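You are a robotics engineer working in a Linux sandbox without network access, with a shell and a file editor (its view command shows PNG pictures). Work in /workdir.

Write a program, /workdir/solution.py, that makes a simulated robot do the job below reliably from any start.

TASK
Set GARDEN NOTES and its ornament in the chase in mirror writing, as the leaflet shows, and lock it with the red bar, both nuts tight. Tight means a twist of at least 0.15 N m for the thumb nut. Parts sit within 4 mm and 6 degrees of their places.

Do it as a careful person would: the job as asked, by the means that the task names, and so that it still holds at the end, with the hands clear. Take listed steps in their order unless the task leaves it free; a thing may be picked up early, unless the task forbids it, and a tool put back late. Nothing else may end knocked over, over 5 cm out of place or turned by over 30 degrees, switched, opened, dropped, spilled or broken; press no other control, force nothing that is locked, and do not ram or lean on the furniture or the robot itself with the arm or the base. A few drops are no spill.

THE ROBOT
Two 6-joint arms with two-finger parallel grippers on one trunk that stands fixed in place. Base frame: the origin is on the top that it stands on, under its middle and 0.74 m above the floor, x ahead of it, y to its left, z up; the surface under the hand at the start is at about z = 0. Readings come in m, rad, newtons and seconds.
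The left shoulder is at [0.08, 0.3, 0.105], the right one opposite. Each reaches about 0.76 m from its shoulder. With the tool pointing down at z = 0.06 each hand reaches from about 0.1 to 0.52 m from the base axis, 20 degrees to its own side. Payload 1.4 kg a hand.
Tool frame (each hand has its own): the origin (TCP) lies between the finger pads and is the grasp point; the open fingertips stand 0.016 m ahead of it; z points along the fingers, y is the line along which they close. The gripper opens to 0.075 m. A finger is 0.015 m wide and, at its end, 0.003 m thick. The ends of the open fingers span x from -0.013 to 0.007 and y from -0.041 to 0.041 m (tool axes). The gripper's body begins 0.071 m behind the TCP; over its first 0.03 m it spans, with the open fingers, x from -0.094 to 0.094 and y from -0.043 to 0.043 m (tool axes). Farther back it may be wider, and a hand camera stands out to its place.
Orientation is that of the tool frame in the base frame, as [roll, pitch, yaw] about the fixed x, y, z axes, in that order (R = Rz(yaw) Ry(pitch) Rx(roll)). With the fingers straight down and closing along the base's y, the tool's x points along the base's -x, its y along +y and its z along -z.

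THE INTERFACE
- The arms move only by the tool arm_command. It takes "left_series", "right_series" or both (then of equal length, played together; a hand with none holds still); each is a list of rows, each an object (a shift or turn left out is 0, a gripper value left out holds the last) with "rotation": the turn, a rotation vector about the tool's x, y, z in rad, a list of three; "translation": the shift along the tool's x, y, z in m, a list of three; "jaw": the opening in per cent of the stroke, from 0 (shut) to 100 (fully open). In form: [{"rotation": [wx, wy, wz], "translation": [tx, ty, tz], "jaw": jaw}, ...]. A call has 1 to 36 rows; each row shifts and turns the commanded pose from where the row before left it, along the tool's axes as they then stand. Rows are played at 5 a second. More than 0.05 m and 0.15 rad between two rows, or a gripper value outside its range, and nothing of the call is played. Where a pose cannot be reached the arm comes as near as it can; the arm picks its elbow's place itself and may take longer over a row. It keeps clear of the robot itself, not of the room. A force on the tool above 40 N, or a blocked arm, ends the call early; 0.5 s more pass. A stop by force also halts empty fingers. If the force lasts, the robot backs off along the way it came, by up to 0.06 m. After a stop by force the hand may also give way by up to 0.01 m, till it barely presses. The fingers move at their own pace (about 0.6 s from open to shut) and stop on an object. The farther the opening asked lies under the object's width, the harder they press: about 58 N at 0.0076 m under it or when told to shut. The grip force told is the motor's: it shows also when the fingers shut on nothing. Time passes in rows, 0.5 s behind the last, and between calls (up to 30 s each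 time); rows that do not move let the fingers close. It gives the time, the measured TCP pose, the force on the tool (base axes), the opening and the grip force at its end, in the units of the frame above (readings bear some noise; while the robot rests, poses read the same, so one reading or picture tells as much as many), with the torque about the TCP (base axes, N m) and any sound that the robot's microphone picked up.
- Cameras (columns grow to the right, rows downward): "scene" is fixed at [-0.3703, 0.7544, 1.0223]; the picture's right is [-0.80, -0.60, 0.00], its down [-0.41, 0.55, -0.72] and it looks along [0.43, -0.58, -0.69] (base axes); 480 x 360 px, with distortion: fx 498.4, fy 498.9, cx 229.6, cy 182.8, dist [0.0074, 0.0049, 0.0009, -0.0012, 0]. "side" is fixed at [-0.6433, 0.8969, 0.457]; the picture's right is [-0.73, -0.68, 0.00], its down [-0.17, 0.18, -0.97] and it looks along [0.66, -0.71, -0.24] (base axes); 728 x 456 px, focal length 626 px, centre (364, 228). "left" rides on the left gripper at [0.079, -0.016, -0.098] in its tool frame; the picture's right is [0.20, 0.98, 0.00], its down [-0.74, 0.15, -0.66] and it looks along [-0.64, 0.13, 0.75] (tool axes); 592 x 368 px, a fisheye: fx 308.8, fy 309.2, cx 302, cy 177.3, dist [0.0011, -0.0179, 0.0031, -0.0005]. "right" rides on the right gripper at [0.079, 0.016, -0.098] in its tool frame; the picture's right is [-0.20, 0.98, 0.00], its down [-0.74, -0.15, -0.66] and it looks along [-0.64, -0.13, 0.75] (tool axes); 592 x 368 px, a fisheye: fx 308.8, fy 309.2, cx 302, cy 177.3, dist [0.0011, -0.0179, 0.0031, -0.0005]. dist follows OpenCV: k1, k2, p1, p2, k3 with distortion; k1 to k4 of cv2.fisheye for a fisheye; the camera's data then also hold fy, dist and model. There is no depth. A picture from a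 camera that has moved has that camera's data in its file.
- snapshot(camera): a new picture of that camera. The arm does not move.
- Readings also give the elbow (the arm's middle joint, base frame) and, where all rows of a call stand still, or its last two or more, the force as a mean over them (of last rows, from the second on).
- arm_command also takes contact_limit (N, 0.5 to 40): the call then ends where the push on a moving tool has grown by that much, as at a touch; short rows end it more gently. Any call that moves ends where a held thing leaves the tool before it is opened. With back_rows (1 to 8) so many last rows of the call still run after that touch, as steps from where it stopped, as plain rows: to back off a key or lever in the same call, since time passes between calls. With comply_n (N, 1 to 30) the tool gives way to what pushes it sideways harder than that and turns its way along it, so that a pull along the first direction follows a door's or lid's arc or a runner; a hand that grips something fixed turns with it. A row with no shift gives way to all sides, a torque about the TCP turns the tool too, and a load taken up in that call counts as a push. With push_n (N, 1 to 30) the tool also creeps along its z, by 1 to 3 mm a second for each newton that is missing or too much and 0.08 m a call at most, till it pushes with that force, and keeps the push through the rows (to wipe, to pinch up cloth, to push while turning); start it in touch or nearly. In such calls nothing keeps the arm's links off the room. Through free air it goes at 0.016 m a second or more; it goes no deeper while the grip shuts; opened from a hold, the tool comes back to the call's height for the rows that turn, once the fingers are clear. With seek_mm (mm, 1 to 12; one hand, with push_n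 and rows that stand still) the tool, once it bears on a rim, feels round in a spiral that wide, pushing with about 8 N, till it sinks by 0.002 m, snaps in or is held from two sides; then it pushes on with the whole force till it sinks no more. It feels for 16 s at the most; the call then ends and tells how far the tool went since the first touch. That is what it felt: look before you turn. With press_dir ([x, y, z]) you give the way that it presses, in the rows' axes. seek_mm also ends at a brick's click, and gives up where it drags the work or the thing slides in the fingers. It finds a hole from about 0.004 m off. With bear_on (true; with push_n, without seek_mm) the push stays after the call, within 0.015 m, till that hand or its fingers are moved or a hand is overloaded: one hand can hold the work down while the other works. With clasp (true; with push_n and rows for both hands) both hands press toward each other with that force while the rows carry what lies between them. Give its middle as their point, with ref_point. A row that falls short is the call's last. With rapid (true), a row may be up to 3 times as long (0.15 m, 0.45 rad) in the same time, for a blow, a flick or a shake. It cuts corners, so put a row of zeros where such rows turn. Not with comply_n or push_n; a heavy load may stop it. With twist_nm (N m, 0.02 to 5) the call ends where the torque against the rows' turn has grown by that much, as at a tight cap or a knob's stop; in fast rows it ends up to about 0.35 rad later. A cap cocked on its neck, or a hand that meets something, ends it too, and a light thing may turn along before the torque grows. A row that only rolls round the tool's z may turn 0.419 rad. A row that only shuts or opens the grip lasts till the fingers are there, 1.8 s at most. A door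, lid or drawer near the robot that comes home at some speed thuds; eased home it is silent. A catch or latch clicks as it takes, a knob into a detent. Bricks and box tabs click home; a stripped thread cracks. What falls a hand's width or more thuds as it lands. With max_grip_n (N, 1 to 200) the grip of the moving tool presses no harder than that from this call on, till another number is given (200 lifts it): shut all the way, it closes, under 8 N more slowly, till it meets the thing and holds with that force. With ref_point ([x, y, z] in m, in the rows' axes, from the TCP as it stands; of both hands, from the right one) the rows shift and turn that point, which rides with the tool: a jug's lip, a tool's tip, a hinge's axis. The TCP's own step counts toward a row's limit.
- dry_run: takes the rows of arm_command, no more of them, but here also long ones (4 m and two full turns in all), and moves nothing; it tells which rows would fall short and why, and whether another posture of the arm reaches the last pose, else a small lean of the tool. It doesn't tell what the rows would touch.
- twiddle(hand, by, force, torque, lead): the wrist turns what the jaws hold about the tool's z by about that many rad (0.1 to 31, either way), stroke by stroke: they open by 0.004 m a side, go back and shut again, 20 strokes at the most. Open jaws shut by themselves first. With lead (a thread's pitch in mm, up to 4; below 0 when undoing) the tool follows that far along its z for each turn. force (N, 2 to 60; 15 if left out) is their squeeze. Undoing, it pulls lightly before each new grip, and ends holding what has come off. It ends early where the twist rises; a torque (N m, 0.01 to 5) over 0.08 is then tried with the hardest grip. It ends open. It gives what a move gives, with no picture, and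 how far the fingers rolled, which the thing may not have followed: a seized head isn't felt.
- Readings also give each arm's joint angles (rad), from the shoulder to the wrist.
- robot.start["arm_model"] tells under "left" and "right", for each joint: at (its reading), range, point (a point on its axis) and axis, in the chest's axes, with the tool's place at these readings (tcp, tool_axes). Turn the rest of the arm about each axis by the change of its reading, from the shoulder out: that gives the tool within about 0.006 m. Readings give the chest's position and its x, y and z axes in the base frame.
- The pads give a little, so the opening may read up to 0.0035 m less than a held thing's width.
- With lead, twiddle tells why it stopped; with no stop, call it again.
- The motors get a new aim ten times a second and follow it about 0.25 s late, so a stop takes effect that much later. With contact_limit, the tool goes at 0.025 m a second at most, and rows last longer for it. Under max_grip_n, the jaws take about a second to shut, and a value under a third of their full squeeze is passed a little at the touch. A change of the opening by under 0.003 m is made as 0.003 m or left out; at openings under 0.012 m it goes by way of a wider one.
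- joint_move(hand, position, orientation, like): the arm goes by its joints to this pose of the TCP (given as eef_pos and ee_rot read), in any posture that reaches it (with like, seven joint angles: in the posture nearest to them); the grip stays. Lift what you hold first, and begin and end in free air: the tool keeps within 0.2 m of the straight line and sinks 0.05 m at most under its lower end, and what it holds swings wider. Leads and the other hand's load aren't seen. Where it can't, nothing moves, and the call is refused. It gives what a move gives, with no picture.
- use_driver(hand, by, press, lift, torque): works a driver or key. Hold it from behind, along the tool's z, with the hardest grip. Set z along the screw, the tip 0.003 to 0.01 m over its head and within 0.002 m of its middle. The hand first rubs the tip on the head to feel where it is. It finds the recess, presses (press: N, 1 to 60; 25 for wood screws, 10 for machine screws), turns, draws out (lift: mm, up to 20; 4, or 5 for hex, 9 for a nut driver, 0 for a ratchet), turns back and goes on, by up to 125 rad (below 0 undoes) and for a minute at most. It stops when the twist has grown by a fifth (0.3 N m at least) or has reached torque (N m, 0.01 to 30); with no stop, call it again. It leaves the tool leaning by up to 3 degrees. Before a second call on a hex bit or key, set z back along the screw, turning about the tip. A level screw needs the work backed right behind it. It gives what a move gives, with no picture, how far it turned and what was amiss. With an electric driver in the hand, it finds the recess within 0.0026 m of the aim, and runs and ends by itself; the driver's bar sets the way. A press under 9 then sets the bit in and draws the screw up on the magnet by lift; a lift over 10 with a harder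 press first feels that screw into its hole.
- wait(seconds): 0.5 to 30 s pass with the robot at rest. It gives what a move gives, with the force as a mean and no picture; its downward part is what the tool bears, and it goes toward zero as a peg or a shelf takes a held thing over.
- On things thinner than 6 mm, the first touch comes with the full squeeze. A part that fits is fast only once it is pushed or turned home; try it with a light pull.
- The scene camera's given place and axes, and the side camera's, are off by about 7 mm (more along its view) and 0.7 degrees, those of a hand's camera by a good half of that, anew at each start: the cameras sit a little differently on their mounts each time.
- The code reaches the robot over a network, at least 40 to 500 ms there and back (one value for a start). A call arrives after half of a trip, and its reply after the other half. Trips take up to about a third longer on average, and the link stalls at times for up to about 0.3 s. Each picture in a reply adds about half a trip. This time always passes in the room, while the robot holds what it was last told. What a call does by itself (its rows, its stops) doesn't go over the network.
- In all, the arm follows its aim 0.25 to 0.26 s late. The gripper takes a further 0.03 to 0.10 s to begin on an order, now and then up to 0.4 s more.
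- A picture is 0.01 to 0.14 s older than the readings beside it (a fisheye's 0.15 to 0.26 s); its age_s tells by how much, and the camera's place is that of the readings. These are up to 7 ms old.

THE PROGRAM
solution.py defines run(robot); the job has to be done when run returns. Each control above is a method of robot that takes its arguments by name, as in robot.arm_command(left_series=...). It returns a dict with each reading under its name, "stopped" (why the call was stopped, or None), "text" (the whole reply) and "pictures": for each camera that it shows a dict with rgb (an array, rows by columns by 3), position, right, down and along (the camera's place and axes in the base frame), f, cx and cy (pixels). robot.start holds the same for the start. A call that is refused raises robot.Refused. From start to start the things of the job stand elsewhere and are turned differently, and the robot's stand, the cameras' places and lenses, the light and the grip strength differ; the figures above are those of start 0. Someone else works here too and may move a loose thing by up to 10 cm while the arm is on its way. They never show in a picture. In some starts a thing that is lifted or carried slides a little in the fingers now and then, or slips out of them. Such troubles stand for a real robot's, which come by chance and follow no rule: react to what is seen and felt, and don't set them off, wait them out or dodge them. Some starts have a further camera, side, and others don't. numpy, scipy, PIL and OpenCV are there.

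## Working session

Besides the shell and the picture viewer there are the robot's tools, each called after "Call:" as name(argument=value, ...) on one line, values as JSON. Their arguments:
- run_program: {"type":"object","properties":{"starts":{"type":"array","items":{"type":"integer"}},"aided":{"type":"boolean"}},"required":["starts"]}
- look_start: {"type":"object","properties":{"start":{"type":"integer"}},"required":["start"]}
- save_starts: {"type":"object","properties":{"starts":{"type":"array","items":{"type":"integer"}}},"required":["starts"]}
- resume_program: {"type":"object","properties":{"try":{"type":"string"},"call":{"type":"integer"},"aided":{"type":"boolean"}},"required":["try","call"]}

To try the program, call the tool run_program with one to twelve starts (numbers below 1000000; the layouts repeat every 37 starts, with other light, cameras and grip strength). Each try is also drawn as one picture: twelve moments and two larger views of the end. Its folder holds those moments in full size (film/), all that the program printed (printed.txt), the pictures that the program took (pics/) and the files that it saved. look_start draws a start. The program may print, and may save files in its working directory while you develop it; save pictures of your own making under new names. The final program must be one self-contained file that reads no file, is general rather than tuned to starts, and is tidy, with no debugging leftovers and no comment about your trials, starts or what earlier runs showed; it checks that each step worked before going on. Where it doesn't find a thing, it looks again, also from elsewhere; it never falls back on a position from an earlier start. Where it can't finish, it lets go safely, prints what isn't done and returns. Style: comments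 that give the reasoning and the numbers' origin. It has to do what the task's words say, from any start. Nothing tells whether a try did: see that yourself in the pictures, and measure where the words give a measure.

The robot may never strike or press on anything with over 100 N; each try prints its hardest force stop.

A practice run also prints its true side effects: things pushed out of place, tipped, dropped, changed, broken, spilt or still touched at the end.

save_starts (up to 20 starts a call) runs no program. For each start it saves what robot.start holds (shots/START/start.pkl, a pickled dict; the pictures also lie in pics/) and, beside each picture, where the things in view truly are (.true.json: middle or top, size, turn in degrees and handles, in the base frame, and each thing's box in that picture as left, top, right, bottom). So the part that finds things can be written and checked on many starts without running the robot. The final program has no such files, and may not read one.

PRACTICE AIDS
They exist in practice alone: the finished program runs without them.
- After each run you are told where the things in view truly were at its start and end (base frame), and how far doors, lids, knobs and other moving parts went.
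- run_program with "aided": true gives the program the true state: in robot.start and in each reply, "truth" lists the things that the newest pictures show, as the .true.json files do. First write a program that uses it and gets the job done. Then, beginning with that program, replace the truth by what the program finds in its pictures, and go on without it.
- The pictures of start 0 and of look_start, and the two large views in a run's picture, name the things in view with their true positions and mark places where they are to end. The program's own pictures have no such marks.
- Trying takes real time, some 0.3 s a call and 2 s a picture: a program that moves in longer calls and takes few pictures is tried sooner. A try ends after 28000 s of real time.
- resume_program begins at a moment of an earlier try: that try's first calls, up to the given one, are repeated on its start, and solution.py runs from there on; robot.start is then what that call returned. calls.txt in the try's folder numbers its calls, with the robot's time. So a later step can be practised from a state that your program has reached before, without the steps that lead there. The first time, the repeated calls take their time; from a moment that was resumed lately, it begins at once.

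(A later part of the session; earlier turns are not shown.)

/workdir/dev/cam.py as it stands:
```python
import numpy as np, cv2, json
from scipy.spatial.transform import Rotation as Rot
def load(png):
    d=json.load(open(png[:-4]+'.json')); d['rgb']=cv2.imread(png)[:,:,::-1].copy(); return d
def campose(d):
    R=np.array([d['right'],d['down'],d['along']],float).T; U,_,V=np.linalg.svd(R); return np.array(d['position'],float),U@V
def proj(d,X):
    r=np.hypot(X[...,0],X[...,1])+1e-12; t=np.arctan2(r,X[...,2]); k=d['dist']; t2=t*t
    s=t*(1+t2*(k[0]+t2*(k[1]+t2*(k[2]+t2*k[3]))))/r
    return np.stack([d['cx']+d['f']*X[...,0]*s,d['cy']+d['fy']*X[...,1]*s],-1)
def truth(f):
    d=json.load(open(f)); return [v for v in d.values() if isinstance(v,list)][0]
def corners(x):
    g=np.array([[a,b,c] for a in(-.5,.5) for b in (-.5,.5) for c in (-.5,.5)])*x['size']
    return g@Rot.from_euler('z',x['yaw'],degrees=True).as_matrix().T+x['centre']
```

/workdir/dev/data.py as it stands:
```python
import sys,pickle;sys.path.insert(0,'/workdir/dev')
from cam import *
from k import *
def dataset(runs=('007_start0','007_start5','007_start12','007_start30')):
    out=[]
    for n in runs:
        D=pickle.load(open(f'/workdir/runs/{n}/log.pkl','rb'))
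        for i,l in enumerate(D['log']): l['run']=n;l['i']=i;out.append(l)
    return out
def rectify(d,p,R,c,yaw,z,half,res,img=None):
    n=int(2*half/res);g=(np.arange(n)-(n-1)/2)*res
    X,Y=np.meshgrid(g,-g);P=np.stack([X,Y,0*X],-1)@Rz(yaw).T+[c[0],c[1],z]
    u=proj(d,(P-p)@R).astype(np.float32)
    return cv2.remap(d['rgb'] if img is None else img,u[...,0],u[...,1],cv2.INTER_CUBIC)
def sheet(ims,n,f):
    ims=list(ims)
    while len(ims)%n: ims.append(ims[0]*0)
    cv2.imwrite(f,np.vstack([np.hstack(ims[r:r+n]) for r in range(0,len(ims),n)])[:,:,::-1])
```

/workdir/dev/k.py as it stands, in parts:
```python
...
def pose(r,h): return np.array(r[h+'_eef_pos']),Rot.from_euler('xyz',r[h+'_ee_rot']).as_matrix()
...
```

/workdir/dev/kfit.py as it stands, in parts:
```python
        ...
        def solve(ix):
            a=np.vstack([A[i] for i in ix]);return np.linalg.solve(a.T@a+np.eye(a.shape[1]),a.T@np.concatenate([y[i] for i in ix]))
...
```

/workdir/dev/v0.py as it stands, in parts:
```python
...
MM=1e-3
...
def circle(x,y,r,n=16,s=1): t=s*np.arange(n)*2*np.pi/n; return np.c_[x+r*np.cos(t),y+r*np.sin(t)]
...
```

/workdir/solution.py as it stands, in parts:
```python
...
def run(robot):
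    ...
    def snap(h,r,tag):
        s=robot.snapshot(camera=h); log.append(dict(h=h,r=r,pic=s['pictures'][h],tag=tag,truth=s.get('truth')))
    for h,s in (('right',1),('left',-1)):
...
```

```bash
cd /workdir; cat dev/v0.py; cat dev/glyph0.py
```

```text
import sys;sys.path.insert(0,'/workdir/dev')
from data import *
from scipy.optimize import least_squares
MM=1e-3
NONE,TABLE,WOOD,INK,STICK,RED,BRASS,PLATE,WALL,STEEL,GRIP=range(11)
WIDTH=dict(N=32,E=20,D=26,R=24,A=30,G=27,S=21,T=23,O=29);WIDTH['*']=35
def rect(x0,x1,y0,y1): return np.array([(x1,y1),(x0,y1),(x0,y0),(x1,y0)],float)
def circle(x,y,r,n=16,s=1): t=s*np.arange(n)*2*np.pi/n; return np.c_[x+r*np.cos(t),y+r*np.sin(t)]
class Prism:
    def __init__(s,loops,z0,z1,mat,step):
        s.mat=mat;s.z=np.array([z0,z1])*MM;P=np.vstack(loops)
        s.lo=np.r_[P.min(0),z0]*MM;s.hi=np.r_[P.max(0),z1]*MM;s.grid=None
        if len(P)>4:
            s.grid=np.zeros(np.ceil((P.max(0)-P.min(0))*5)[::-1].astype(int)+2,np.uint8)
            cv2.fillPoly(s.grid,[np.round((l-P.min(0))*5*16).astype(np.int32) for l in loops],1,shift=4)
        A=P;B=np.vstack([np.roll(l,-1,0) for l in loops]);L=np.linalg.norm(B-A,axis=1)
        n=np.maximum(1,np.round(L/step)).astype(int) if step else np.zeros(len(A),int)
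        s.seg=np.repeat(np.arange(len(A)),n);s.frac=np.concatenate([(np.arange(k)+.5)/max(k,1) for k in n])
        s.xy=(A[s.seg]+(B-A)[s.seg]*s.frac[:,None])*MM;s.t=((B-A)/L[:,None])[s.seg]
    def hit(s,o,d):
        a=(s.lo-o)/d;b=(s.hi-o)/d;t0=np.minimum(a,b).max(1);t1=np.maximum(a,b).min(1)
        t=np.where((t0<t1)&(t0>0),t0,np.inf)
        k=np.nonzero(t<np.inf)[0]
        if s.grid is not None and len(k):
            ts=t0[k,None]+(t1-t0)[k,None]*np.linspace(0,1,7)
            g=np.round((o[:2]+ts[...,None]*d[k,None,:2]-s.lo[:2])*5000).astype(int)
            m=s.grid[g[...,1],g[...,0]]>0
            t[k]=np.where(m,ts,np.inf).min(1)
        return t
def shape(kind,P):
    if kind in WIDTH:
        w=WIDTH[kind]/2
        return [Prism(P['G'][kind],P['body'],P['top'],INK,1.0),Prism([rect(-w,w,-17,17)],0,P['body'],WOOD,0)]
    if kind=='stick': return [Prism([rect(-P['sl'],P['sl'],-P['sw'],P['sw'])],0,P['sh'],STICK,3)]
    if kind=='bar': return [Prism([rect(-P['bl'],P['bl'],-P['bw'],P['bw'])],0,P['bh'],RED,3)]
    if kind=='nut': return [Prism([circle(0,0,P['nr'],24)],0,P['nh'],BRASS,3)]
    if kind=='chase':
        X,Y,i,hd,e=P['X'],P['Y'],P['in'],P['head'],P['end']
        return [Prism([rect(-X,X,-Y,Y)],0,P['floor'],PLATE,4)]+[Prism([r],P['floor'],P['wall'],WALL,4) for r in (rect(-X,-i,e,Y),rect(i,X,e,Y),rect(-i,i,hd,Y))]
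class Thing:
    def __init__(s,kind,x,y,yaw,z=0): s.kind=kind;s.p=np.array([x,y,z],float);s.R=Rz(yaw)
def unproj(d,u):
    m=(u-[d['cx'],d['cy']])/[d['f'],d['fy']];r=np.hypot(m[...,0],m[...,1])+1e-12;t=r.copy();k=d['dist']
    for _ in range(5): t2=t*t;t=r/(1+t2*(k[0]+t2*(k[1]+t2*(k[2]+t2*k[3]))))
    return np.concatenate([m*(np.sin(t)/r)[...,None],np.cos(t)[...,None]],-1)
def cast(things,S,o,d):
    t=np.where(d[:,2]<0,-o[2]/np.minimum(d[:,2],-1e-9),1e3);m=np.full(len(d),TABLE)
    for th in things:
        ol=(o-th.p)@th.R;c=-ol;rad=.13 if th.kind=='chase' else .085 if th.kind in('stick','bar') else .035
        dl=d@th.R;k=np.nonzero(c@c-(dl@c)**2<rad*rad)[0]
        if not len(k): continue
        dl=dl[k]+1e-12
        for pr in S[th.kind]:
            x=pr.hit(ol,dl);b=x<t[k];t[k[b]]=x[b];m[k[b]]=pr.mat
    return t,m
Yv=np.array([1,.3,-1.5]);Lv=np.array([.33,.33,.33])*1.5
W=np.zeros((11,11,3))
for o in (TABLE,WOOD,STICK): W[INK,o]=-Yv*.5-Lv*.5;W[PLATE,o]=-Yv;W[WALL,o]=-Yv*.5-Lv*.5
W[WALL,PLATE]=-Lv;W[STICK,TABLE]=[2.2,-3,0];W[RED,TABLE]=[1.2,-1.7,0];W[BRASS,TABLE]=[.5,.7,-2]
def samples(d,p,R,things,S,mask,only=None,gap=1.5):
    rec=[]
    for i,th in enumerate(things):
        if only is not None and i not in only: continue
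        o=(p-th.p)@th.R
        for j,pr in enumerate(S[th.kind]):
            if not len(pr.xy): continue
            n=np.c_[pr.t[:,1],-pr.t[:,0]];low=((o[:2]-pr.xy)*n).sum(1)>0
            X=np.c_[pr.xy,np.where(low,pr.z[0],pr.z[1])];N=len(X)
            rec.append(np.c_[X,X@th.R.T+th.p,np.c_[pr.t,np.zeros(N)]@th.R.T,np.full(N,i),np.full(N,j),np.arange(N),low,np.full(N,pr.mat)])
    A=np.vstack(rec);u=proj(d,(A[:,3:6]-p)@R)
    k=(u[:,0]>4)&(u[:,1]>4)&(u[:,0]<587)&(u[:,1]<363)&(((A[:,3:6]-p)@R)[:,2]>0);A=A[k];u=u[k]
    k=mask[u[:,1].astype(int),u[:,0].astype(int)]==0;A=A[k];u=u[k]
    tt=proj(d,(A[:,3:6]+A[:,6:9]*1e-4-p)@R)-u;tt/=np.linalg.norm(tt,axis=1)[:,None];n=np.c_[-tt[:,1],tt[:,0]]
    t,m=cast(things,S,p,unproj(d,np.vstack([u-n*gap,u+n*gap,u-n*.3]))@R.T);t=t.reshape(3,-1);m=m.reshape(3,-1)
    w=W[m[0],m[1]];k=(m[0]==A[:,13])&w.any(1)&(t[2]>np.linalg.norm(A[:,3:6]-p,axis=1)-.012)
    return dict(X=A[k,:3],Xw=A[k,3:6],id=A[k,9:13].astype(int),u=u[k],n=n[k],w=w[k],mi=m[0][k],mo=m[1][k])
def search(img,s,rng):
    st=max(.5,rng/10);o=np.arange(-rng-2*st,rng+2.01*st,st)
    g=(s['u'][:,None]+s['n'][:,None]*o[None,:,None]).astype(np.float32)
    v=cv2.remap(img,g[...,0],g[...,1],cv2.INTER_LINEAR,borderMode=cv2.BORDER_REPLICATE)
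    f=(v*s['w'][:,None]).sum(-1);gr=(f[:,:-2]-f[:,2:])/(v.mean((1,2))[:,None]+10)/(2*st);o=o[1:-1]
    j=(gr[:,1:-1]*np.exp(-.5*(o[1:-1]/rng)**2)).argmax(1)+1;i=np.arange(len(j))
    a,b,c=gr[i,j-1],gr[i,j],gr[i,j+1];peak=(b>=a)&(b>=c)
    off=o[j]+st*np.clip(.5*(a-c)/np.minimum(a-2*b+c,-1e-9),-.5,.5)
    return off,np.where(peak,b,0)
KIND={'type chase':'chase','spacing stick':'stick','leaf block':'*','red clamp bar':'bar'}
def tthings(T): return [Thing(KIND.get(t['name']) or t['name'][7].upper(),*t['centre'][:2],np.radians(t['yaw'])) for t in T]
def crude_mask(l):
    m=np.zeros((368,592),np.uint8);shut=l['r'][l['h']+'_gripper_width']<.03
    P=[[(297,125),(270,180),(205,280),(130,290),(130,368),(480,368),(480,290),(390,270),(325,175)]] if shut else [[(215,138),(195,145),(90,300),(90,368),(260,368),(245,290),(232,160)],[(385,100),(372,120),(400,300),(400,368),(520,368),(550,270),(470,185)],[(90,325),(550,320),(550,368),(90,368)]]
    for q in P:
        q=np.array(q)
        if l['h']=='left' and not shut: q[:,0]=596-q[:,0]
        cv2.fillPoly(m,[q.astype(np.int32)],1)
    m=cv2.dilate(m,np.ones((9,9),np.uint8));yy,xx=np.mgrid[:368,:592];m[np.hypot(xx-302,yy-177)>300]=1
    return m
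def fitcam(l,p,R,things,S,ranges,prior=(.02,.1)):
    d=l['pic'];img=d['rgb'].astype(np.float32);mask=crude_mask(l);p0,R0=p,R
    for rng in ranges:
        s=samples(d,p,R,things,S,mask)
        if len(s['u'])<10: return p,R,0,0,9
        off,g=search(cv2.GaussianBlur(img,(0,0),max(.6,rng/8)),s,rng);tgt=s['u']+s['n']*off[:,None];w=np.clip(g/.08*max(1,rng/8),0,1)
        def res(v):
            R2=Rot.from_rotvec(v[3:]).as_matrix()@R
            return np.r_[w*((proj(d,(s['Xw']-p-v[:3])@R2)-tgt)*s['n']).sum(1),(p+v[:3]-p0)/prior[0],Rot.from_matrix(R2@R0.T).as_rotvec()/prior[1]]
        r=least_squares(res,np.zeros(6),loss='cauchy',f_scale=max(.7,rng/4),x_scale=[1e-3]*3+[4e-3]*3,max_nfev=8)
        p=p+r.x[:3];R=Rot.from_rotvec(r.x[3:]).as_matrix()@R
    e=r.fun[:-6][w>.5]/w[w>.5]
    return p,R,len(w),np.sum(abs(e)<1.2)/len(w),np.median(abs(e)) if len(e) else 9
def overlay(l,p,R,things,S,k=2):
    d=l['pic'];s=samples(d,p,R,things,S,crude_mask(l));im=cv2.resize(d['rgb'],None,fx=k,fy=k,interpolation=cv2.INTER_CUBIC)
    for u in s['u']: cv2.circle(im,tuple(np.round((u*k+(k-1)/2)*4).astype(int)),3,(0,255,0),-1,shift=2)
    return im
import numpy as np
def arc(cx,cy,a,b,t0,t1,n,e=2.3):
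    t=np.radians(np.linspace(t0,t1,n));c,s=np.cos(t),np.sin(t)
    return [(cx+a*np.sign(x)*abs(x)**(2/e),cy+b*np.sign(y)*abs(y)**(2/e)) for x,y in zip(c,s)]
def px(pts,cx=190,cy=190,s=1.0): return [((x-cx)*.1*s,(cy-y)*.1*s) for x,y in pts]
G={
'E':[[(8.5,15),(-8,15),(-8,8.5),(2,8.5),(2,3.4),(-6.5,3.4),(-6.5,-3),(2,-3),(2,-8.5),(-8.5,-8.5),(-8.5,-15),(8.5,-15)]],
'T':[[(10,15),(-10,15),(-10,8.3),(-3.3,8.3),(-3.3,-15),(3.3,-15),(3.3,8.3),(10,8.3)]],
'N':[[(14,15),(6,15),(-6,1),(-6,15),(-14,15),(-14,-15),(-6,-15),(6,-1),(6,-15),(14,-15)]],
'A':[[(4.7,15),(-4.7,15),(-13.5,-15),(-5.3,-15),(-4,-10),(4,-10),(5.3,-15),(13.5,-15)],[(0,6),(2.8,-4),(-2.8,-4)]],
'O':[arc(0,0,13,15.4,0,360,25)[:-1],arc(0,0,5.6,8.6,360,0,17)[:-1]],
'D':[[(11.3,15)]+arc(1,0,12.3,15,90,270,13)+[(11.3,-15)],[(4.2,8.5),(4.2,-8.5)]+arc(1,0,5,8.5,270,90,9)],
'G':[px([(190,32),(150,38),(115,55),(90,85),(75,120),(70,148),(137,148),(148,118),(165,103),(185,98),(210,105),(230,130),(240,165),(240,205),(232,245),(212,270),(187,276),(160,268),(142,245),(140,234),(190,234),(190,172),(70,172),(70,342),(112,342),(122,318),(150,336),(190,346),(235,338),(275,310),(302,265),(314,215),(314,165),(302,115),(275,68),(235,40)],192,189,.975)],
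'R':[px([(290,45),(180,45),(140,52),(110,72),(95,105),(94,150),(104,180),(126,208),(85,330),(155,330),(190,225),(218,225),(218,330),(290,330)],188,188,1.05),px([(218,108),(218,166),(180,166),(162,156),(158,137),(162,118),(180,108)],188,188,1.05)],
'S':[px([(192,43),(160,48),(132,68),(118,98),(116,130),(172,130),(178,110),(195,103),(212,112),(214,130),(198,146),(160,160),(128,180),(108,210),(102,245),(110,285),(132,318),(162,334),(190,337),(222,332),(252,312),(270,280),(274,238),(218,238),(210,260),(190,268),(170,260),(168,243),(185,230),(225,212),(255,190),(273,160),(278,125),(272,90),(252,62),(222,47)],190,190,1.04)],
'*':[px([(25,30),(42,95),(60,160),(82,215),(115,260),(160,292),(215,310),(265,315),(300,314),(345,352),(362,333),(318,295),(322,250),(314,200),(292,152),(258,112),(210,82),(150,62),(90,46)],193,190,.95)],
}
G={k:[np.array(l,float) for l in v] for k,v in G.items()}
```

```bash
cd /workdir; mkdir -p keep; cp /tmp/*.pkl keep/; cat dev/geo.py; cat dev/kfit.py; cat dev/reinit.py; ls runs; ls shots/0 shots/0/pics
```

```text
from reinit import *
import v0, scipy.sparse as sp, scipy.sparse.linalg as spl, copy
np.set_printoptions(precision=2,suppress=True,linewidth=200)
W[:]=0
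Y=np.array([1,0,-.7])*3;Lv=np.ones(3)/3*1.5
for o in (TABLE,WOOD,STICK): W[INK,o]=-Y;W[PLATE,o]=-Y;W[WALL,o]=-Y
W[WALL,PLATE]=-Lv;W[STICK,TABLE]=[3.3,-3.7,0];W[RED,TABLE]=[1,-1.8,.3];W[BRASS,TABLE]=[.5,.8,-1.8];W[RED,INK]=[2,-1.8,0];W[BRASS,INK]=Y*.5
W[RED,PLATE]=W[RED,TABLE];W[STICK,PLATE]=Y
_shape=v0.shape
def shape(kind,P):
    if kind=='bar': return [Prism([rect(-P['bl'],P['bl'],-P['bw'],P['bw'])],0,P['bh'],RED,3)]+[Prism([circle(s*P['hx'],P['hy'],P['hr'],12)],P['bh'],P['bh']+.01,INK,1.5) for s in (-1,1)]
    if kind=='nut': return [Prism([circle(0,0,P['nr'],24)],0,P['nh'],BRASS,3),Prism([circle(0,0,P['nhr'],12)],P['nh'],P['nh']+.01,INK,1.5)]
    return _shape(kind,P)
W[INK,RED]=[-2,1,0];W[INK,BRASS]=-Y*.5;W[RED,INK]=0;W[BRASS,INK]=0
def shapes(P): return {k:shape(k,P) for k in list(WIDTH)+['stick','chase','bar','nut']}
def balance(l):
    im=l['pic']['rgb'].astype(np.float32);c=im[::4,::4].reshape(-1,3)+1;r=c/c[:,1:2];ref=np.array([1.21,1,.72])
    for t in (.1,.05,.04): k=(abs(r-ref).max(1)<t)&(c[:,1]>60);ref=np.median(r[k],0)
    return (im/ref).astype(np.float32)
def extra(ll):
    out=[];g=np.arange(-.55,.55,.001);X,Y_=np.meshgrid(np.arange(.05,.52,.001),g,indexing='ij');acc=np.zeros(X.shape+(2,));n=np.zeros(X.shape)
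    for l in ll:
        im=cv2.GaussianBlur(balance(l),(0,0),1)+3;f=np.dstack([im[...,0]/im[...,1]>1.65,(im[...,2]/im[...,1]<.62)&(im[...,0]/im[...,1]<1.2),im[...,0]>-1]).astype(np.float32)*(crude_mask(l)==0)[...,None]
        u=proj(l['pic'],(np.dstack([X,Y_,X*0+.006])-l['p'])@l['R']).astype(np.float32);v=cv2.remap(f,u[...,0],u[...,1],cv2.INTER_LINEAR)
        acc+=v[...,:2];n+=v[...,2]
    for c,kind in enumerate(('bar','nut')):
        m=((acc[...,c]/(n+.5))>.45).astype(np.uint8);N,lab,st,ce=cv2.connectedComponentsWithStats(m)
        for j in range(1,N):
            if (kind=='bar' and 3000<st[j,4]<5500) or (kind=='nut' and 250<st[j,4]<700 and abs(st[j,2]-st[j,3])<6):
                pts=np.c_[X[lab==j],Y_[lab==j]];w,v=np.linalg.eigh(np.cov(pts.T));out.append(Thing(kind,*pts.mean(0),np.arctan2(v[1,1],v[0,1])))
    return out
def run_ba(L,P,worlds,iters,glyph=True):
  for it in range(iters):
    S=shapes(P);idx={};prior=[]
    def var(k,sig,val=0):
        if k not in idx: idx[k]=len(idx);prior.append((sig,val))
        return idx[k]
    names=[k for k in P if k not in('G','bias')];dS={}
    for k in names: Q=dict(P);Q[k]=P[k]+.01;dS[k]={kk:shape(kk,Q) for kk in ('stick','chase','bar','nut')} if k not in('body','top') else None
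    rows=[];cols=[];vals=[];rhs=[];n0=0;stat=[]
    def add(k,c,v): rows.append(n0+k);cols.append(np.full(len(k),c) if np.isscalar(c) else c);vals.append(v)
    for li,l in enumerate(L):
        if l['q']<.4: continue
        th=worlds[l['run']];d=l['pic'];p,R=l['p'],l['R'];s=samples(d,p,R,th,S,crude_mask(l),gap=1.8)
        if 'img' not in l: l['img']=cv2.GaussianBlur(balance(l),(0,0),.6).astype(np.float16)
        off,g=search(l['img'].astype(np.float32),s,3 if it<2 else 2)
        G=np.stack([((proj(d,(s['Xw']+e*1e-5-p)@R)-s['u'])*s['n']).sum(1)/1e-5 for e in np.eye(3)],1)
        key=s['mi']*11+s['mo'];off=off-np.array([P['bias'].get(k,0) for k in key])
        rad=np.hypot(*(s['u']-[302,177]).T)
        w=np.clip(g/.12,0,1)/np.sqrt(1+(off/(1 if it<3 else .5))**2)/.5*(rad<285);A=np.arange(len(w));Gw=G*w[:,None]
        stat.append(np.c_[key,off,g]);l['fit']=np.mean((abs(off)<.8)&(g>.06))
        for a in range(3): add(A,var((li,a),.003),-Gw[:,a]*1)
        M=np.cross(s['Xw']-p,Gw)
        for a in range(3): add(A,var((li,3+a),.01),-M[:,a])
        for kk in np.unique(key): k=np.nonzero(key==kk)[0];add(k,var(('bias',kk),.1,-P['bias'].get(kk,0)),w[k])
        for i,t in enumerate(th):
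            k=np.nonzero(s['id'][:,0]==i)[0]
            if not len(k): continue
            kn=hasattr(t,'t0');e=np.r_[t.t0[:2]-t.p[:2],np.angle(np.exp(1j*(t.t0[2]-np.arctan2(t.R[1,0],t.R[0,0]))))] if kn else np.zeros(3)
            for a in range(2): add(k,var((l['run'],i,a),.0003 if kn else .01,e[a]),Gw[k,a])
            add(k,var((l['run'],i,2),.005 if kn else .1,e[2]),np.cross(s['Xw'][k]-t.p,Gw[k])[:,2])
            gl=Gw[k]@t.R;pj,sj,low=s['id'][k,1:].T
            if t.kind in WIDTH:
                add(k,var('body',1.),gl[:,2]*MM*low);add(k,var('top',.3,23.2-P['top']),gl[:,2]*MM*(1-low))
                if glyph:
                    pr=S[t.kind][0];seg=pr.seg[sj];fr=pr.frac[sj];nxt=np.concatenate([np.roll(np.arange(len(lp)),-1)+o for lp,o in zip(P['G'][t.kind],np.cumsum([0]+[len(x) for x in P['G'][t.kind]]))])
                    for a in range(2):
                        for vv,ww in ((seg,1-fr),(nxt[seg],fr)): add(k,np.array([var((t.kind,'v',v,a),.1) for v in vv]),gl[:,a]*MM*ww)
            else:
                for nm in names:
                    if dS[nm] is None: continue
                    dX=np.zeros((len(k),3))
                    for j in np.unique(pj):
                        a,b=S[t.kind][j],dS[nm][t.kind][j];m=pj==j
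                        if len(a.xy)==len(b.xy): dX[m]=np.c_[(b.xy-a.xy)[sj[m]],(b.z-a.z)[1-low[m]]]/.01
                    if abs(dX).max()>1e-9: add(k,var(nm,1.),(gl*dX).sum(1))
        rhs.append(off*w);n0+=len(w)
    J=sp.csr_matrix((np.concatenate(vals),(np.concatenate(rows),np.concatenate(cols))),shape=(n0,len(idx)));pr=np.array(prior)
    H=(J.T@J).toarray()+np.diag(1/pr[:,0]**2);x=np.linalg.solve(H,J.T@np.concatenate(rhs)+pr[:,1]/pr[:,0]**2)
    get=lambda k:x[idx[k]] if k in idx else 0.
    for li,l in enumerate(L):
        v=np.array([get((li,a)) for a in range(6)]);l['p']=l['p']+v[:3];l['R']=Rot.from_rotvec(v[3:]).as_matrix()@l['R'];l['e']=err(l,l['p'],l['R'])
    for rn,th in worlds.items():
        for i,t in enumerate(th): t.p[:2]+=[get((rn,i,0)),get((rn,i,1))];t.R=Rz(get((rn,i,2)))@t.R
    for nm in names: P[nm]+=get(nm)
    for k in idx:
        if k[0]=='bias': P['bias'][k[1]]=P['bias'].get(k[1],0)+get(k)
    for k,loops in P['G'].items():
        o=0
        for lp in loops: lp+=np.array([[get((k,'v',o+v,a)) for a in range(2)] for v in range(len(lp))]);o+=len(lp)
    st=np.vstack(stat);print(it,n0,'med',np.median(abs(st[st[:,2]>.06,1])).round(3),flush=True)
  print({k:round(float(P[k]),2) for k in names});print({(int(k)//11,int(k)%11):round(float(v),2) for k,v in P['bias'].items()})
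  for k in np.unique(st[:,0]): m=st[:,0]==k;print((int(k)//11,int(k)%11),m.sum(),'g',np.percentile(st[m,2],[10,50,90]),'mad %.2f'%np.median(abs(st[m,1])))
def glyphsheet(P):
    ims=[]
    for k,loops in P['G'].items():
        im=np.full((380,380,3),255,np.uint8);w=WIDTH[k]*5;cv2.rectangle(im,(190-w,20),(190+w,360),(200,150,50))
        for lp in loops:
            q=np.round((lp*[10,-10]+190)*8).astype(np.int32);cv2.polylines(im,[q],True,(0,0,0),1,cv2.LINE_AA,3)
            for v in q: cv2.circle(im,tuple(v),16,(255,0,0),-1,shift=3)
        ims.append(im)
    sheet(ims,5,'/tmp/m1.png')
def mkworld(ll):
    th=tthings(ll[0]['truth'])
    for t in th: t.t0=np.r_[t.p[:2],np.arctan2(t.R[1,0],t.R[0,0])]
    return th+extra([l for l in ll if l['q']>.6])
if __name__=='__main__':
    L,P=pickle.load(open('/tmp/boot2.pkl','rb'));P.update(nr=11,nh=12,nhr=2.6,hx=56,hy=0,hr=3.4,bias={})
    worlds={rn:mkworld([l for l in L if l['run']==rn]) for rn in sorted({l['run'] for l in L})}
    for rn,th in worlds.items(): print(rn,[(t.kind,t.p[:2].round(3)) for t in th[16:]])
    run_ba(L,P,worlds,3,False);run_ba(L,P,worlds,8)
    for l in L: l.pop('img',0);l['q']=l.get('fit',0)
    pickle.dump((L,P),open('/tmp/boot3.pkl','wb'));pickle.dump(worlds,open('/tmp/worlds.pkl','wb'));glyphsheet(P)
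from v0 import *
np.set_printoptions(precision=1,suppress=True,linewidth=200)
def chain(h,q):
    a,b,c,d,e,f=q;A=Rz(a);ax=[np.array([0,0,1.]),A[:,1],A[:,1],A[:,1]]
    p1=BASE[h];p2=p1+A@[.02,0,0];p3=p2+A@Ry(b)@[0,0,L1];p4=p3+A@Ry(b+c)@[-.06,0,.245];Y=A@Ry(b+c+d-np.pi);p5=p4-Y[:,2]*.074
    R=Y@Rx(-e)@Rz(-f)@DOWN;ax+=[-Y[:,0],R[:,2]]
    return np.array(ax),np.array([p1,p2,p3,p4,p5,p5]),p5+R@TCP,R
def grav(h,q):
    ax,pt,p,R=chain(h,q)
    M=[(1.47,(pt[1]+pt[2])/2,1),(.98,(pt[2]+pt[3])/2,2),(.47,(pt[3]+pt[4])/2,3),(.4,pt[4]+R[:,2]*.01,4),(.75,pt[4]+R@[.012,0,.075],5)]
    return np.array([sum(np.cross(c-pt[j],[0,0,-9.81*m])@ax[j] for m,c,k in M if k>=j) for j in range(6)])
def basis(l):
    h=l['h'];q=joints(l['r'],h);ax,pt,p,R=chain(h,q);J=np.vstack([np.cross(ax,p-pt).T,ax.T]);g=grav(h,q)
    B={'off':J,'sag':J*g,'scale':J*(q-[0,.3,1.5,1.2,0,0]),'lash':J*np.tanh(g/.05),'dir':J*l['dir'],'sin':J*np.sin(q),'cos':J*np.cos(q)}
    E=np.eye(3);Z=np.zeros((3,3))
    B['baset']=np.vstack([E,Z]);B['baser']=np.vstack([np.cross(E,p-BASE[h]).T,E])[:,:2]
    B['mountt']=np.vstack([R,Z]);B['mountr']=np.vstack([Z,R])
    B['len']=np.vstack([np.array([(pt[2]-pt[1])/L1,(pt[3]-pt[2])/L2]).T,np.zeros((3,2))])
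    return B,R
if __name__=='__main__':
  L,P=pickle.load(open(sys.argv[1],'rb'));last={}
  for l in L:
    k=(l['run'],l['h']);q=joints(l['r'],l['h']);l['dir']=np.sign(q-last.get(k,q));last[k]=q
  L=[l for l in L if l['q']>.6]
  SIG=dict(off=.04,sag=np.array([0,.01,.01,.03,.03,.03]),scale=.03,lash=.01,dir=.01,baset=.01,baser=.02,mountt=.003,mountr=.005,len=.005,sin=.03,cos=.03)
  for terms in (['off'],['off','sag'],['off','baset'],['off','baset','baser'],['off','scale'],['off','sag','baset','baser'],['off','sag','baset','baser','scale'],['off','sag','baset','baser','dir'],['off','sag','baset','baser','len'],['off','sag','baset','baser','sin','cos']):
    terms=terms+['mountt','mountr'];E=[];out=[]
    for key in last:
        ll=[l for l in L if (l['run'],l['h'])==key];A=[];y=[];Wt=np.r_[[1/.001]*3,[1/.005]*3]
        for l in ll:
            B,R=basis(l);A.append(np.hstack([B[t]*SIG[t] for t in terms])*Wt[:,None]);y.append(np.r_[R@l['e'][:3],R@l['e'][3:]]*Wt)
        def solve(ix):
            a=np.vstack([A[i] for i in ix]);return np.linalg.solve(a.T@a+np.eye(a.shape[1]),a.T@np.concatenate([y[i] for i in ix]))
        for i in range(len(ll)): E.append((y[i]-A[i]@solve([j for j in range(len(ll)) if j!=i]))/Wt)
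        x=solve(range(len(ll)));o=0;s=''
        for t in terms:
            n=B[t].shape[1];v=x[o:o+n]*SIG[t];o+=n;s+=f" {t}{v*(1000 if t in('baset','mountt','len') else 57.3)}"
        out.append(f'{key[0][9:]}{key[1][0]}'+s)
    E=np.array(E);print(terms[:-2],'LOO med',1.48*np.median(abs(E),0)*np.r_[[1000]*3,[57.3]*3])
    if terms[:-2]==['off','sag','baset','baser','scale']: print('\n'.join(out))
from kfit import *
SIG=dict(off=.04,sag=np.array([0,.005,.005,.02,.02,.02]),baset=.01,baser=.01,mountt=.004,mountr=.007)
def apply(l,v):
    p,R=campose(l['pic']);tp,tR=pose(l['r'],l['h']);dR=tR@Rot.from_rotvec(v[3:]).as_matrix()@tR.T
    return tp+tR@v[:3]+dR@(p-tp),dR@R
def err(l,p2,R2):
    p,R=campose(l['pic']);tp,tR=pose(l['r'],l['h']);dR=R2@R.T
    return np.r_[(p2-dR@(p-tp)-tp)@tR,Rot.from_matrix(tR.T@dR@tR).as_rotvec()]
def predict(good,l):
    Wt=np.r_[[1/.001]*3,[1/.005]*3]
    def A(l):
        l['dir']=np.zeros(6);B,R=basis(l);return np.hstack([B[t]*SIG[t] for t in SIG]),R
    a=np.vstack([A(g)[0]*Wt[:,None] for g in good]);y=np.concatenate([np.r_[A(g)[1]@g['e'][:3],A(g)[1]@g['e'][3:]]*Wt for g in good])
    x=np.linalg.solve(a.T@a+np.eye(a.shape[1]),a.T@y);a,R=A(l);v=a@x;return np.r_[v[:3]@R,v[3:]@R]
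if __name__=='__main__':
    L,P=pickle.load(open('/tmp/boot.pkl','rb'))
    S={k:shape(k,P) for k in list(WIDTH)+['stick','chase','bar','nut']}
    for l in L:
        good=[g for g in L if g['q']>.64 and (g['run'],g['h'])==(l['run'],l['h']) and g is not l]
        r=fitcam(l,*apply(l,predict(good,l)),tthings(l['truth']),S,[7,5,3,2],(.002,.006))
        l['p'],l['R'],n,l['q'],e=r;l['e']=err(l,*r[:2])
    print(np.histogram([l['q'] for l in L],np.arange(0,1.1,.1))[0])
    pickle.dump((L,P),open('/tmp/boot2.pkl','wb'))
    # colours
    yy,xx=np.mgrid[2:368:2,2:592:2];u=np.c_[xx.ravel(),yy.ravel()].astype(float)
    C={};import collections;C=collections.defaultdict(list)
    for l in L:
        t,m=cast(tthings(l['truth']),S,l['p'],unproj(l['pic'],u)@l['R'].T);X=l['p']+t[:,None]*(unproj(l['pic'],u)@l['R'].T)
        m[crude_mask(l)[yy,xx].ravel()>0]=GRIP;m[(m==TABLE)&~((X[:,0]>.12)&(X[:,0]<.5)&(abs(X[:,1])<.35))]=NONE
        M=m.reshape(yy.shape).astype(np.uint8);good=(cv2.erode(M,np.ones((3,3)))==cv2.dilate(M,np.ones((3,3)))).ravel()
        c=l['pic']['rgb'][yy,xx].reshape(-1,3).astype(float)+.5;tb=c[(m==TABLE)&good];ref=np.median(tb/tb[:,1:2],0)
        C['ref',l['run'],l['h']].append(np.r_[ref,np.median(tb[:,1])/100])
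        for k in (TABLE,WOOD,INK,STICK,PLATE,WALL): C[k].append(c[(m==k)&good][::7 if k in(TABLE,PLATE) else 1]/ref/np.median(tb[:,1]))
    np.set_printoptions(precision=2)
    for k,v in C.items():
        if isinstance(k,tuple): print(k,np.percentile(v,[5,50,95],axis=0).T.ravel())
        else:
            v=np.vstack(v)+.01;print(k,'G',np.percentile(v[:,1],[2,16,50,84,98]),'R/G',np.percentile(v[:,0]/v[:,1],[2,16,50,84,98]),'B/G',np.percentile(v[:,2]/v[:,1],[2,16,50,84,98]))
003_start5
004_start0
005_start0
006_start0
007_start0
007_start12
007_start30
007_start5
008_start0
008_start2
008_start33
shots/0:
pics
start.pkl

shots/0/pics:
000_left.json
000_left.png
000_left.true.json
000_right.json
000_right.png
000_right.true.json
000_scene.json
000_scene.png
000_scene.true.json
000_side.json
000_side.png
000_side.true.json
```

View /workdir/start0/pics/000_scene.png

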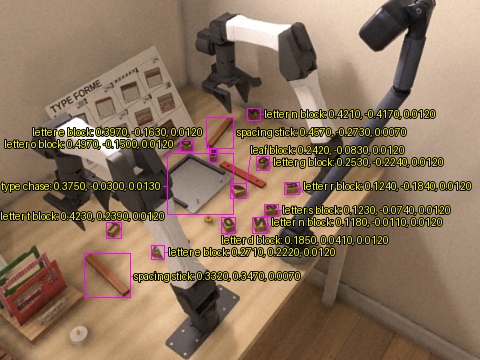

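View /workdir/start0/pics/000_right.png

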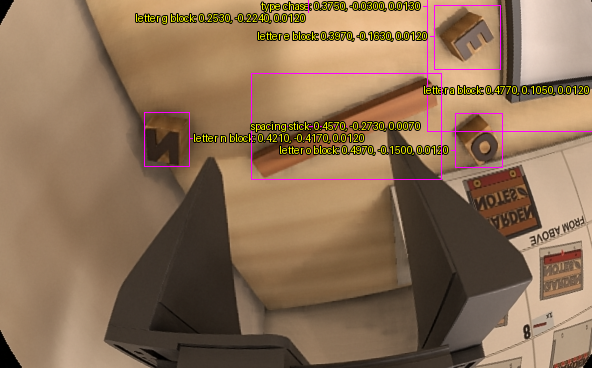

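```bash
cd /workdir; cat > /tmp/a.py <<'E'
import sys;sys.path.insert(0,'/workdir/dev')
from data import *
L=dataset(('008_start0','008_start2','008_start33'))
for l in L: print(l['run'],l['i'],l['h'],l['tag'],round(l['r'][l['h']+'_gripper_width'],4) if l['h'] in('left','right') else '',l['pic']['rgb'].shape)
E
python3 /tmp/a.py | awk '{printf "%s | ", $0} NR%3==0{print ""}' | cut -c1-220
```

```text
008_start0 0 right survey 0.0 (368, 592, 3) | 008_start0 1 right survey 0.034 (368, 592, 3) | 008_start0 2 right survey 0.0749 (368, 592, 3) | 
008_start0 3 right survey 0.0 (368, 592, 3) | 008_start0 4 right survey 0.034 (368, 592, 3) | 008_start0 5 right survey 0.0751 (368, 592, 3) | 
008_start0 6 right survey 0.0 (368, 592, 3) | 008_start0 7 right survey 0.034 (368, 592, 3) | 008_start0 8 right survey 0.0745 (368, 592, 3) | 
008_start0 9 left survey 0.0 (368, 592, 3) | 008_start0 10 left survey 0.034 (368, 592, 3) | 008_start0 11 left survey 0.0751 (368, 592, 3) | 
008_start0 12 left survey 0.0 (368, 592, 3) | 008_start0 13 left survey 0.034 (368, 592, 3) | 008_start0 14 left survey 0.0751 (368, 592, 3) | 
008_start0 15 left survey 0.0 (368, 592, 3) | 008_start0 16 left survey 0.034 (368, 592, 3) | 008_start0 17 left survey 0.0751 (368, 592, 3) | 
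008_start0 18 left side 0.0751 (368, 592, 3) | 008_start0 19 left side 0.0751 (368, 592, 3) | 008_start0 20 left side 0.0751 (368, 592, 3) | 
008_start0 21 left side 0.0751 (368, 592, 3) | 008_start2 0 right survey 0.0 (368, 592, 3) | 008_start2 1 right survey 0.034 (368, 592, 3) | 
008_start2 2 right survey 0.075 (368, 592, 3) | 008_start2 3 right survey 0.0 (368, 592, 3) | 008_start2 4 right survey 0.034 (368, 592, 3) | 
008_start2 5 right survey 0.075 (368, 592, 3) | 008_start2 6 right survey 0.0 (368, 592, 3) | 008_start2 7 right survey 0.034 (368, 592, 3) | 
008_start2 8 right survey 0.075 (368, 592, 3) | 008_start2 9 left survey 0.0 (368, 592, 3) | 008_start2 10 left survey 0.034 (368, 592, 3) | 
008_start2 11 left survey 0.075 (368, 592, 3) | 008_start2 12 left survey 0.0 (368, 592, 3) | 008_start2 13 left survey 0.034 (368, 592, 3) | 
008_start2 14 left survey 0.0748 (368, 592, 3) | 008_start2 15 left survey 0.0 (368, 592, 3) | 008_start2 16 left survey 0.034 (368, 592, 3) | 
008_start2 17 left survey 0.075 (368, 592, 3) | 008_start33 0 right survey 0.0 (368, 592, 3) | 008_start33 1 right survey 0.034 (368, 592, 3) | 
008_start33 2 right survey 0.0752 (368, 592, 3) | 008_start33 3 right survey 0.0 (368, 592, 3) | 008_start33 4 right survey 0.034 (368, 592, 3) | 
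008_start33 5 right survey 0.0752 (368, 592, 3) | 008_start33 6 right survey 0.0 (368, 592, 3) | 008_start33 7 right survey 0.034 (368, 592, 3) | 
008_start33 8 right survey 0.0752 (368, 592, 3) | 008_start33 9 left survey 0.0 (368, 592, 3) | 008_start33 10 left survey 0.034 (368, 592, 3) | 
008_start33 11 left survey 0.0748 (368, 592, 3) | 008_start33 12 left survey 0.0 (368, 592, 3) | 008_start33 13 left survey 0.034 (368, 592, 3) | 
008_start33 14 left survey 0.0752 (368, 592, 3) | 008_start33 15 left survey 0.0 (368, 592, 3) | 008_start33 16 left survey 0.034 (368, 592, 3) | 
008_start33 17 left survey 0.0752 (368, 592, 3) | 
```

```bash
cd /workdir; cat > /tmp/a.py <<'E'
import sys;sys.path.insert(0,'/workdir/dev')
from data import *
L=dataset(('008_start0',))
def g(im): return (255*(im/255.)**.6).astype(np.uint8)
ims=[]
for i in (3,4,5,12,13,14):
    im=g(L[i]['pic']['rgb'])[60:368,70:570].copy()
    ims.append(im)
sheet(ims,3,'/tmp/m1.png')
E
python3 /tmp/a.py
```

```text
(no output)
```

View /tmp/m1.png

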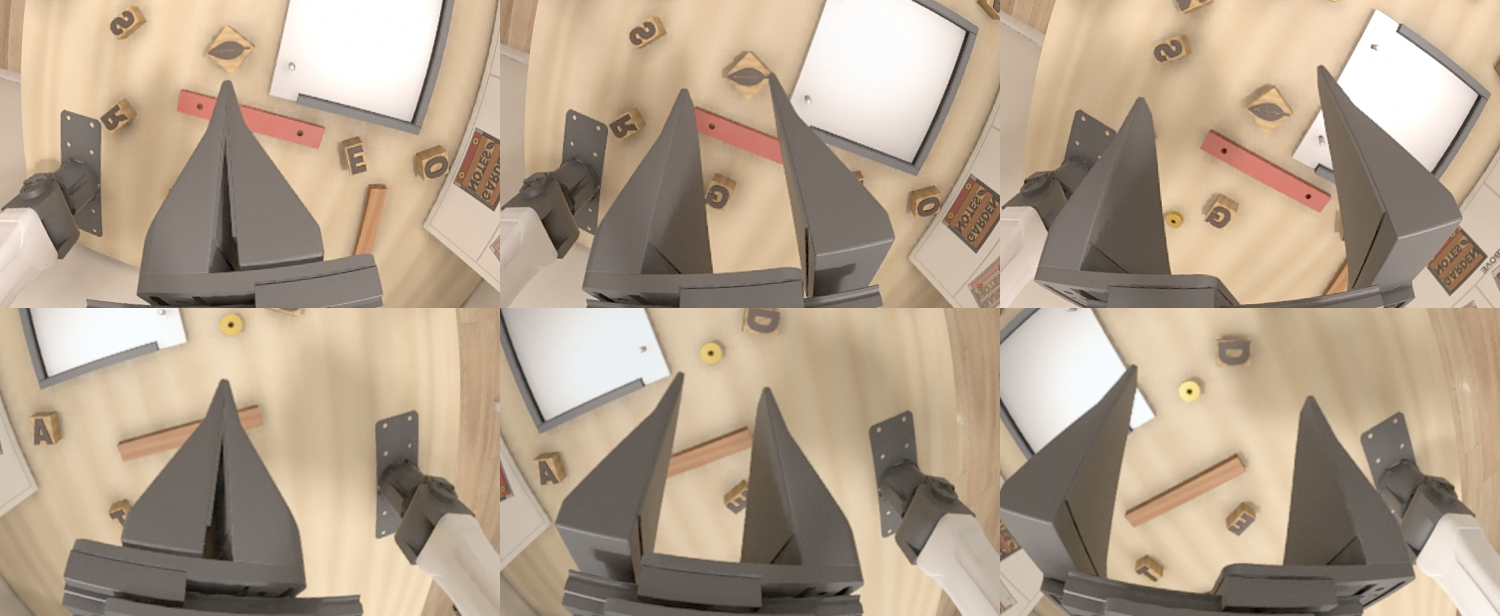

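```bash
cd /workdir; cat > dev/fing.py <<'E'
from v0 import *
np.set_printoptions(precision=1,suppress=True,linewidth=200)
# z, xa, xb, yi, yo (mm)
F0=np.array([[16,-3,6.5,0,2],[13,-5,7,0,3],[2,-11,7,0,5],[-10,-18,7,.5,9],[-25,-27,7.5,1,16],[-42,-38,9,2,24],[-52,-45,10,2.5,24.5]],float)
def corners(F,w,s):
    z,xa,xb,yi,yo=F.T*MM
    return np.stack([np.c_[x,s*(w/2+y),z] for x,y in((xa,yi),(xb,yi),(xb,yo),(xa,yo))],1)
def fmask(d,p,R,F,w,k=4):
    m=np.zeros((368*k,592*k),np.uint8)
    for s in(-1,1):
        C=corners(F,w,s);C=np.concatenate([C[i:i+1]+(C[i+1]-C[i])*np.arange(3)[:,None,None]/3 for i in range(len(C)-1)]+[C[-1:]])
        C=np.concatenate([C,(C+np.roll(C,1,1))/2],1)
        u=(proj(d,(C-p)@R)+.5)*k-.5
        for i in range(len(u)-1): cv2.fillConvexPoly(m,cv2.convexHull(np.round(u[i:i+2].reshape(-1,2)*8).astype(np.int32)),1,shift=3)
    return m
def edges(F,w):
    A=[];B=[]
    for s in(-1,1):
        C=corners(F,w,s);A+=[C[:-1].reshape(-1,3),C[0]];B+=[C[1:].reshape(-1,3),np.roll(C[0],1,0)]
    return np.vstack(A),np.vstack(B)
A0,B0=edges(F0,0);NS=np.maximum(1,np.round(np.linalg.norm(A0-B0,axis=1)/.0015)).astype(int);SEG=np.repeat(np.arange(len(NS)),NS);FR=np.concatenate([(np.arange(k)+.5)/k for k in NS])[:,None]
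def pts(F,w): A,B=edges(F,w);return A[SEG]+(B-A)[SEG]*FR,(B-A)[SEG]
def fsamp(l,F):
    d=l['pic'];p,R=l['mp'],l['mR'];X,T=pts(F,l['w']);u=proj(d,(X-p)@R);t=proj(d,(X+T*.01-p)@R)-u;t/=np.linalg.norm(t,axis=1)[:,None];n=np.c_[-t[:,1],t[:,0]]
    m=fmask(d,p,R,F,l['w']);at=lambda v:m[np.clip(((v[:,1]+.5)*4).astype(int),0,1471),np.clip(((v[:,0]+.5)*4).astype(int),0,2367)]
    n[at(u+n*1.)>0]*=-1;k=(at(u+n*.7)==0)&(at(u+n*3)==0)&(at(u-n*1.)>0)&(u[:,1]<305)&(X[:,2]>-.047)
    return np.nonzero(k)[0],dict(u=u[k],n=n[k],w=np.tile([-1.2,-.3,.5],(k.sum(),1)))
def search(img,s,rng):
    st=max(.5,rng/12);o=np.arange(-rng-2*st,rng+2.01*st,st)
    g=(s['u'][:,None]+s['n'][:,None]*o[None,:,None]).astype(np.float32)
    v=cv2.remap(img,g[...,0],g[...,1],cv2.INTER_LINEAR,borderMode=cv2.BORDER_REPLICATE)
    f=(v*s['w'][:,None]).sum(-1);gr=(f[:,:-2]-f[:,2:])/(v.mean((1,2))[:,None]+10)/(2*st);o=o[2:-2]
    a,b,c=gr[:,:-2],gr[:,1:-1],gr[:,2:];sc=np.where((b>=a)&(b>=c),b,0);j=(sc*np.exp(-.5*(o/rng)**2)).argmax(1);i=np.arange(len(j))
    a,b,c=a[i,j],b[i,j],c[i,j]
    return o[j]+st*np.clip(.5*(a-c)/np.minimum(a-2*b+c,-1e-9),-.5,.5),sc[i,j]
if __name__=='__main__':
    L=[l for l in dataset(('008_start0','008_start2','008_start33')) if l['tag']=='survey']
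    for s in range(37):
        r=pickle.load(open(f'/workdir/shots/{s}/start.pkl','rb'))
        for h in('left','right'): L.append(dict(run='s%d'%s,h=h,r=r,pic=r['pictures'][h]))
    M={}
    for l in L:
        p,R=campose(l['pic']);tp,tR=pose(l['r'],l['h']);l['w']=l['r'][l['h']+'_gripper_width'];l['w']=.075 if l['w']>.074 else l['w']
        k=l['key']=(l['run'],l['h']);M.setdefault(k,dict(p0=(p-tp)@tR,R0=tR.T@R,v=np.zeros(6)))
    keys=list(M);F=F0.copy()
    for it,rng in enumerate([24,24,16,16,12,8,6,4,3,3,2,2,2]):
        n=6*len(keys)+F.size;H=np.zeros((n,n));b=np.zeros(n);E=[]
        for l in L:
            m=M[l['key']];l['mp']=p=m['p0']+m['v'][:3];l['mR']=R=Rot.from_rotvec(m['v'][3:]).as_matrix()@m['R0'];d=l['pic']
            k,s=fsamp(l,F);off,g=search(cv2.GaussianBlur(d['rgb'].astype(np.float32),(0,0),max(.6,rng/10)),s,rng);X=pts(F,l['w'])[0][k]
            G=np.stack([((proj(d,(X+e*1e-5-p)@R)-s['u'])*s['n']).sum(1)/1e-5 for e in np.eye(3)],1)
            J=[-G,-np.cross(X-p,G)]+[(((pts(F+e.reshape(F.shape),l['w'])[0][k]-X)*G).sum(1))[:,None] for e in np.eye(F.size)];J=np.hstack(J)
            w=np.clip(g/.12*max(1,rng/6),0,1)/np.sqrt(1+(off/(rng/4))**2)/max(1.,rng/3);i0=6*keys.index(l['key']);ix=np.r_[i0:i0+6,n-F.size:n]
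            J*=w[:,None];H[np.ix_(ix,ix)]+=J.T@J;b[ix]+=J.T@(off*w);E.append(np.median(abs(off[g>.05])) if (g>.05).any() else 9)
        SF=np.full(F.shape,3.);SF[:,0]=2;SF[0,0]=1;SF[:3,3]=.1;SF[3:,3]=.5
        sig=np.r_[np.tile([.003]*3+[.006]*3,len(keys)),SF.ravel()];cur=np.r_[np.concatenate([M[k]['v'] for k in keys]),(F-F0).ravel()]
        x=np.linalg.solve(H+np.diag(1/sig**2),b-cur/sig**2)
        for i,k in enumerate(keys): M[k]['v']=M[k]['v']+x[6*i:6*i+6]
        F=F+x[-F.size:].reshape(F.shape);print(it,np.percentile(E,[50,90,100]).round(2)*10,flush=True)
    print(F)
    for h in('left','right'):
        V=np.array([np.r_[M[k]['p0']*1e3,M[k]['v']*([1e3]*3+[57.3]*3)] for k in keys if k[1]==h]);print(h,V.mean(0),V.std(0),[round(np.corrcoef(V[:,i],V[:,i+3])[0,1],2) for i in range(3)])
    for k in keys[:6]: print(k,M[k]['v']*([1e3]*3+[57.3]*3),M['s'+k[0][9:],k[1]]['v']*([1e3]*3+[57.3]*3))
    pickle.dump((F,M),open('/workdir/keep/fing.pkl','wb'))
    ims=[]
    for i in (3,4,5,12,13,14):
        l=L[i];im=cv2.resize((255*(l['pic']['rgb']/255.)**.6).astype(np.uint8),None,fx=2,fy=2,interpolation=cv2.INTER_CUBIC)
        for u in fsamp(l,F)[1]['u']: cv2.circle(im,tuple(np.round((u*2+.5)*4).astype(int)),3,(0,255,0),-1,shift=2)
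        ims.append(im[200:640,330:900])
    sheet(ims,3,'/tmp/m1.png')
E
cd dev; time python3 fing.py
```

```text
0 [ 64.3 109.4 145.1]
1 [12.9 32.3 70.3]
2 [ 5.  10.6 38.7]
3 [ 2.9  7.4 11. ]
4 [2.8 6.8 9.4]
5 [2.4 6.3 8.3]
6 [2.3 6.  8.1]
7 [1.9 5.8 7.3]
8 [1.6 5.4 6.5]
9 [1.5 5.2 6.6]
10 [1.4 5.1 6.5]
11 [1.4 5.2 6.6]
12 [1.4 5.  6.8]
[[ 15.   -2.5   6.7   0.    0. ]
 [ 12.9  -5.7   8.6   0.    2. ]
 [  0.8 -15.6   8.1  -0.2   4.5]
 [-13.7 -28.4   8.8   0.6   6.5]
 [-21.4 -35.2   9.    1.1   9.4]
 [-43.6 -54.4   9.2   2.1  18.4]
 [-52.8 -50.6   9.2   1.7  22.2]]
left [ 78.6 -16.4 -97.8   0.6   1.3   0.4   0.2   0.    0. ] [0.9 1.  0.3 3.4 2.9 4.1 0.2 0.2 0.2] [np.float64(0.01), np.float64(-0.39), np.float64(-0.33)]
right [ 78.7  16.1 -98.4   0.3  -0.7   0.1  -0.3  -0.   -0.1] [1.1 0.9 0.2 3.2 2.1 4.4 0.2 0.2 0.2] [np.float64(-0.17), np.float64(-0.37), np.float64(0.16)]
('008_start0', 'right') [-1.5  0.9  7.7 -0.5 -0.3  0. ] [-2.5 -0.1  7.6 -0.5 -0.2  0.1]
('008_start0', 'left') [-1.2  5.2  3.4  0.4 -0.3 -0.1] [-2.7  5.2  2.5  0.4 -0.2 -0.2]
('008_start2', 'right') [-0.1 -0.7 -2.9 -0.6 -0.4  0.1] [-1.3  0.4 -3.6 -0.5 -0.4  0.2]
('008_start2', 'left') [-1.5  3.8  1.7  0.4  0.1  0.2] [-1.8  4.8  1.4  0.2  0.  -0. ]
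('008_start33', 'right') [-0.6 -1.7  5.9 -0.3  0.1 -0.5] [-2.7 -1.3  5.7 -0.2  0.2 -0.3]
('008_start33', 'left') [ 3.9 -3.6 -0.6 -0.2  0.3  0.2] [ 3.  -2.  -0.5 -0.1  0.3  0.3]
real	0m15.357s
user	0m15.092s
sys	0m0.383s
```

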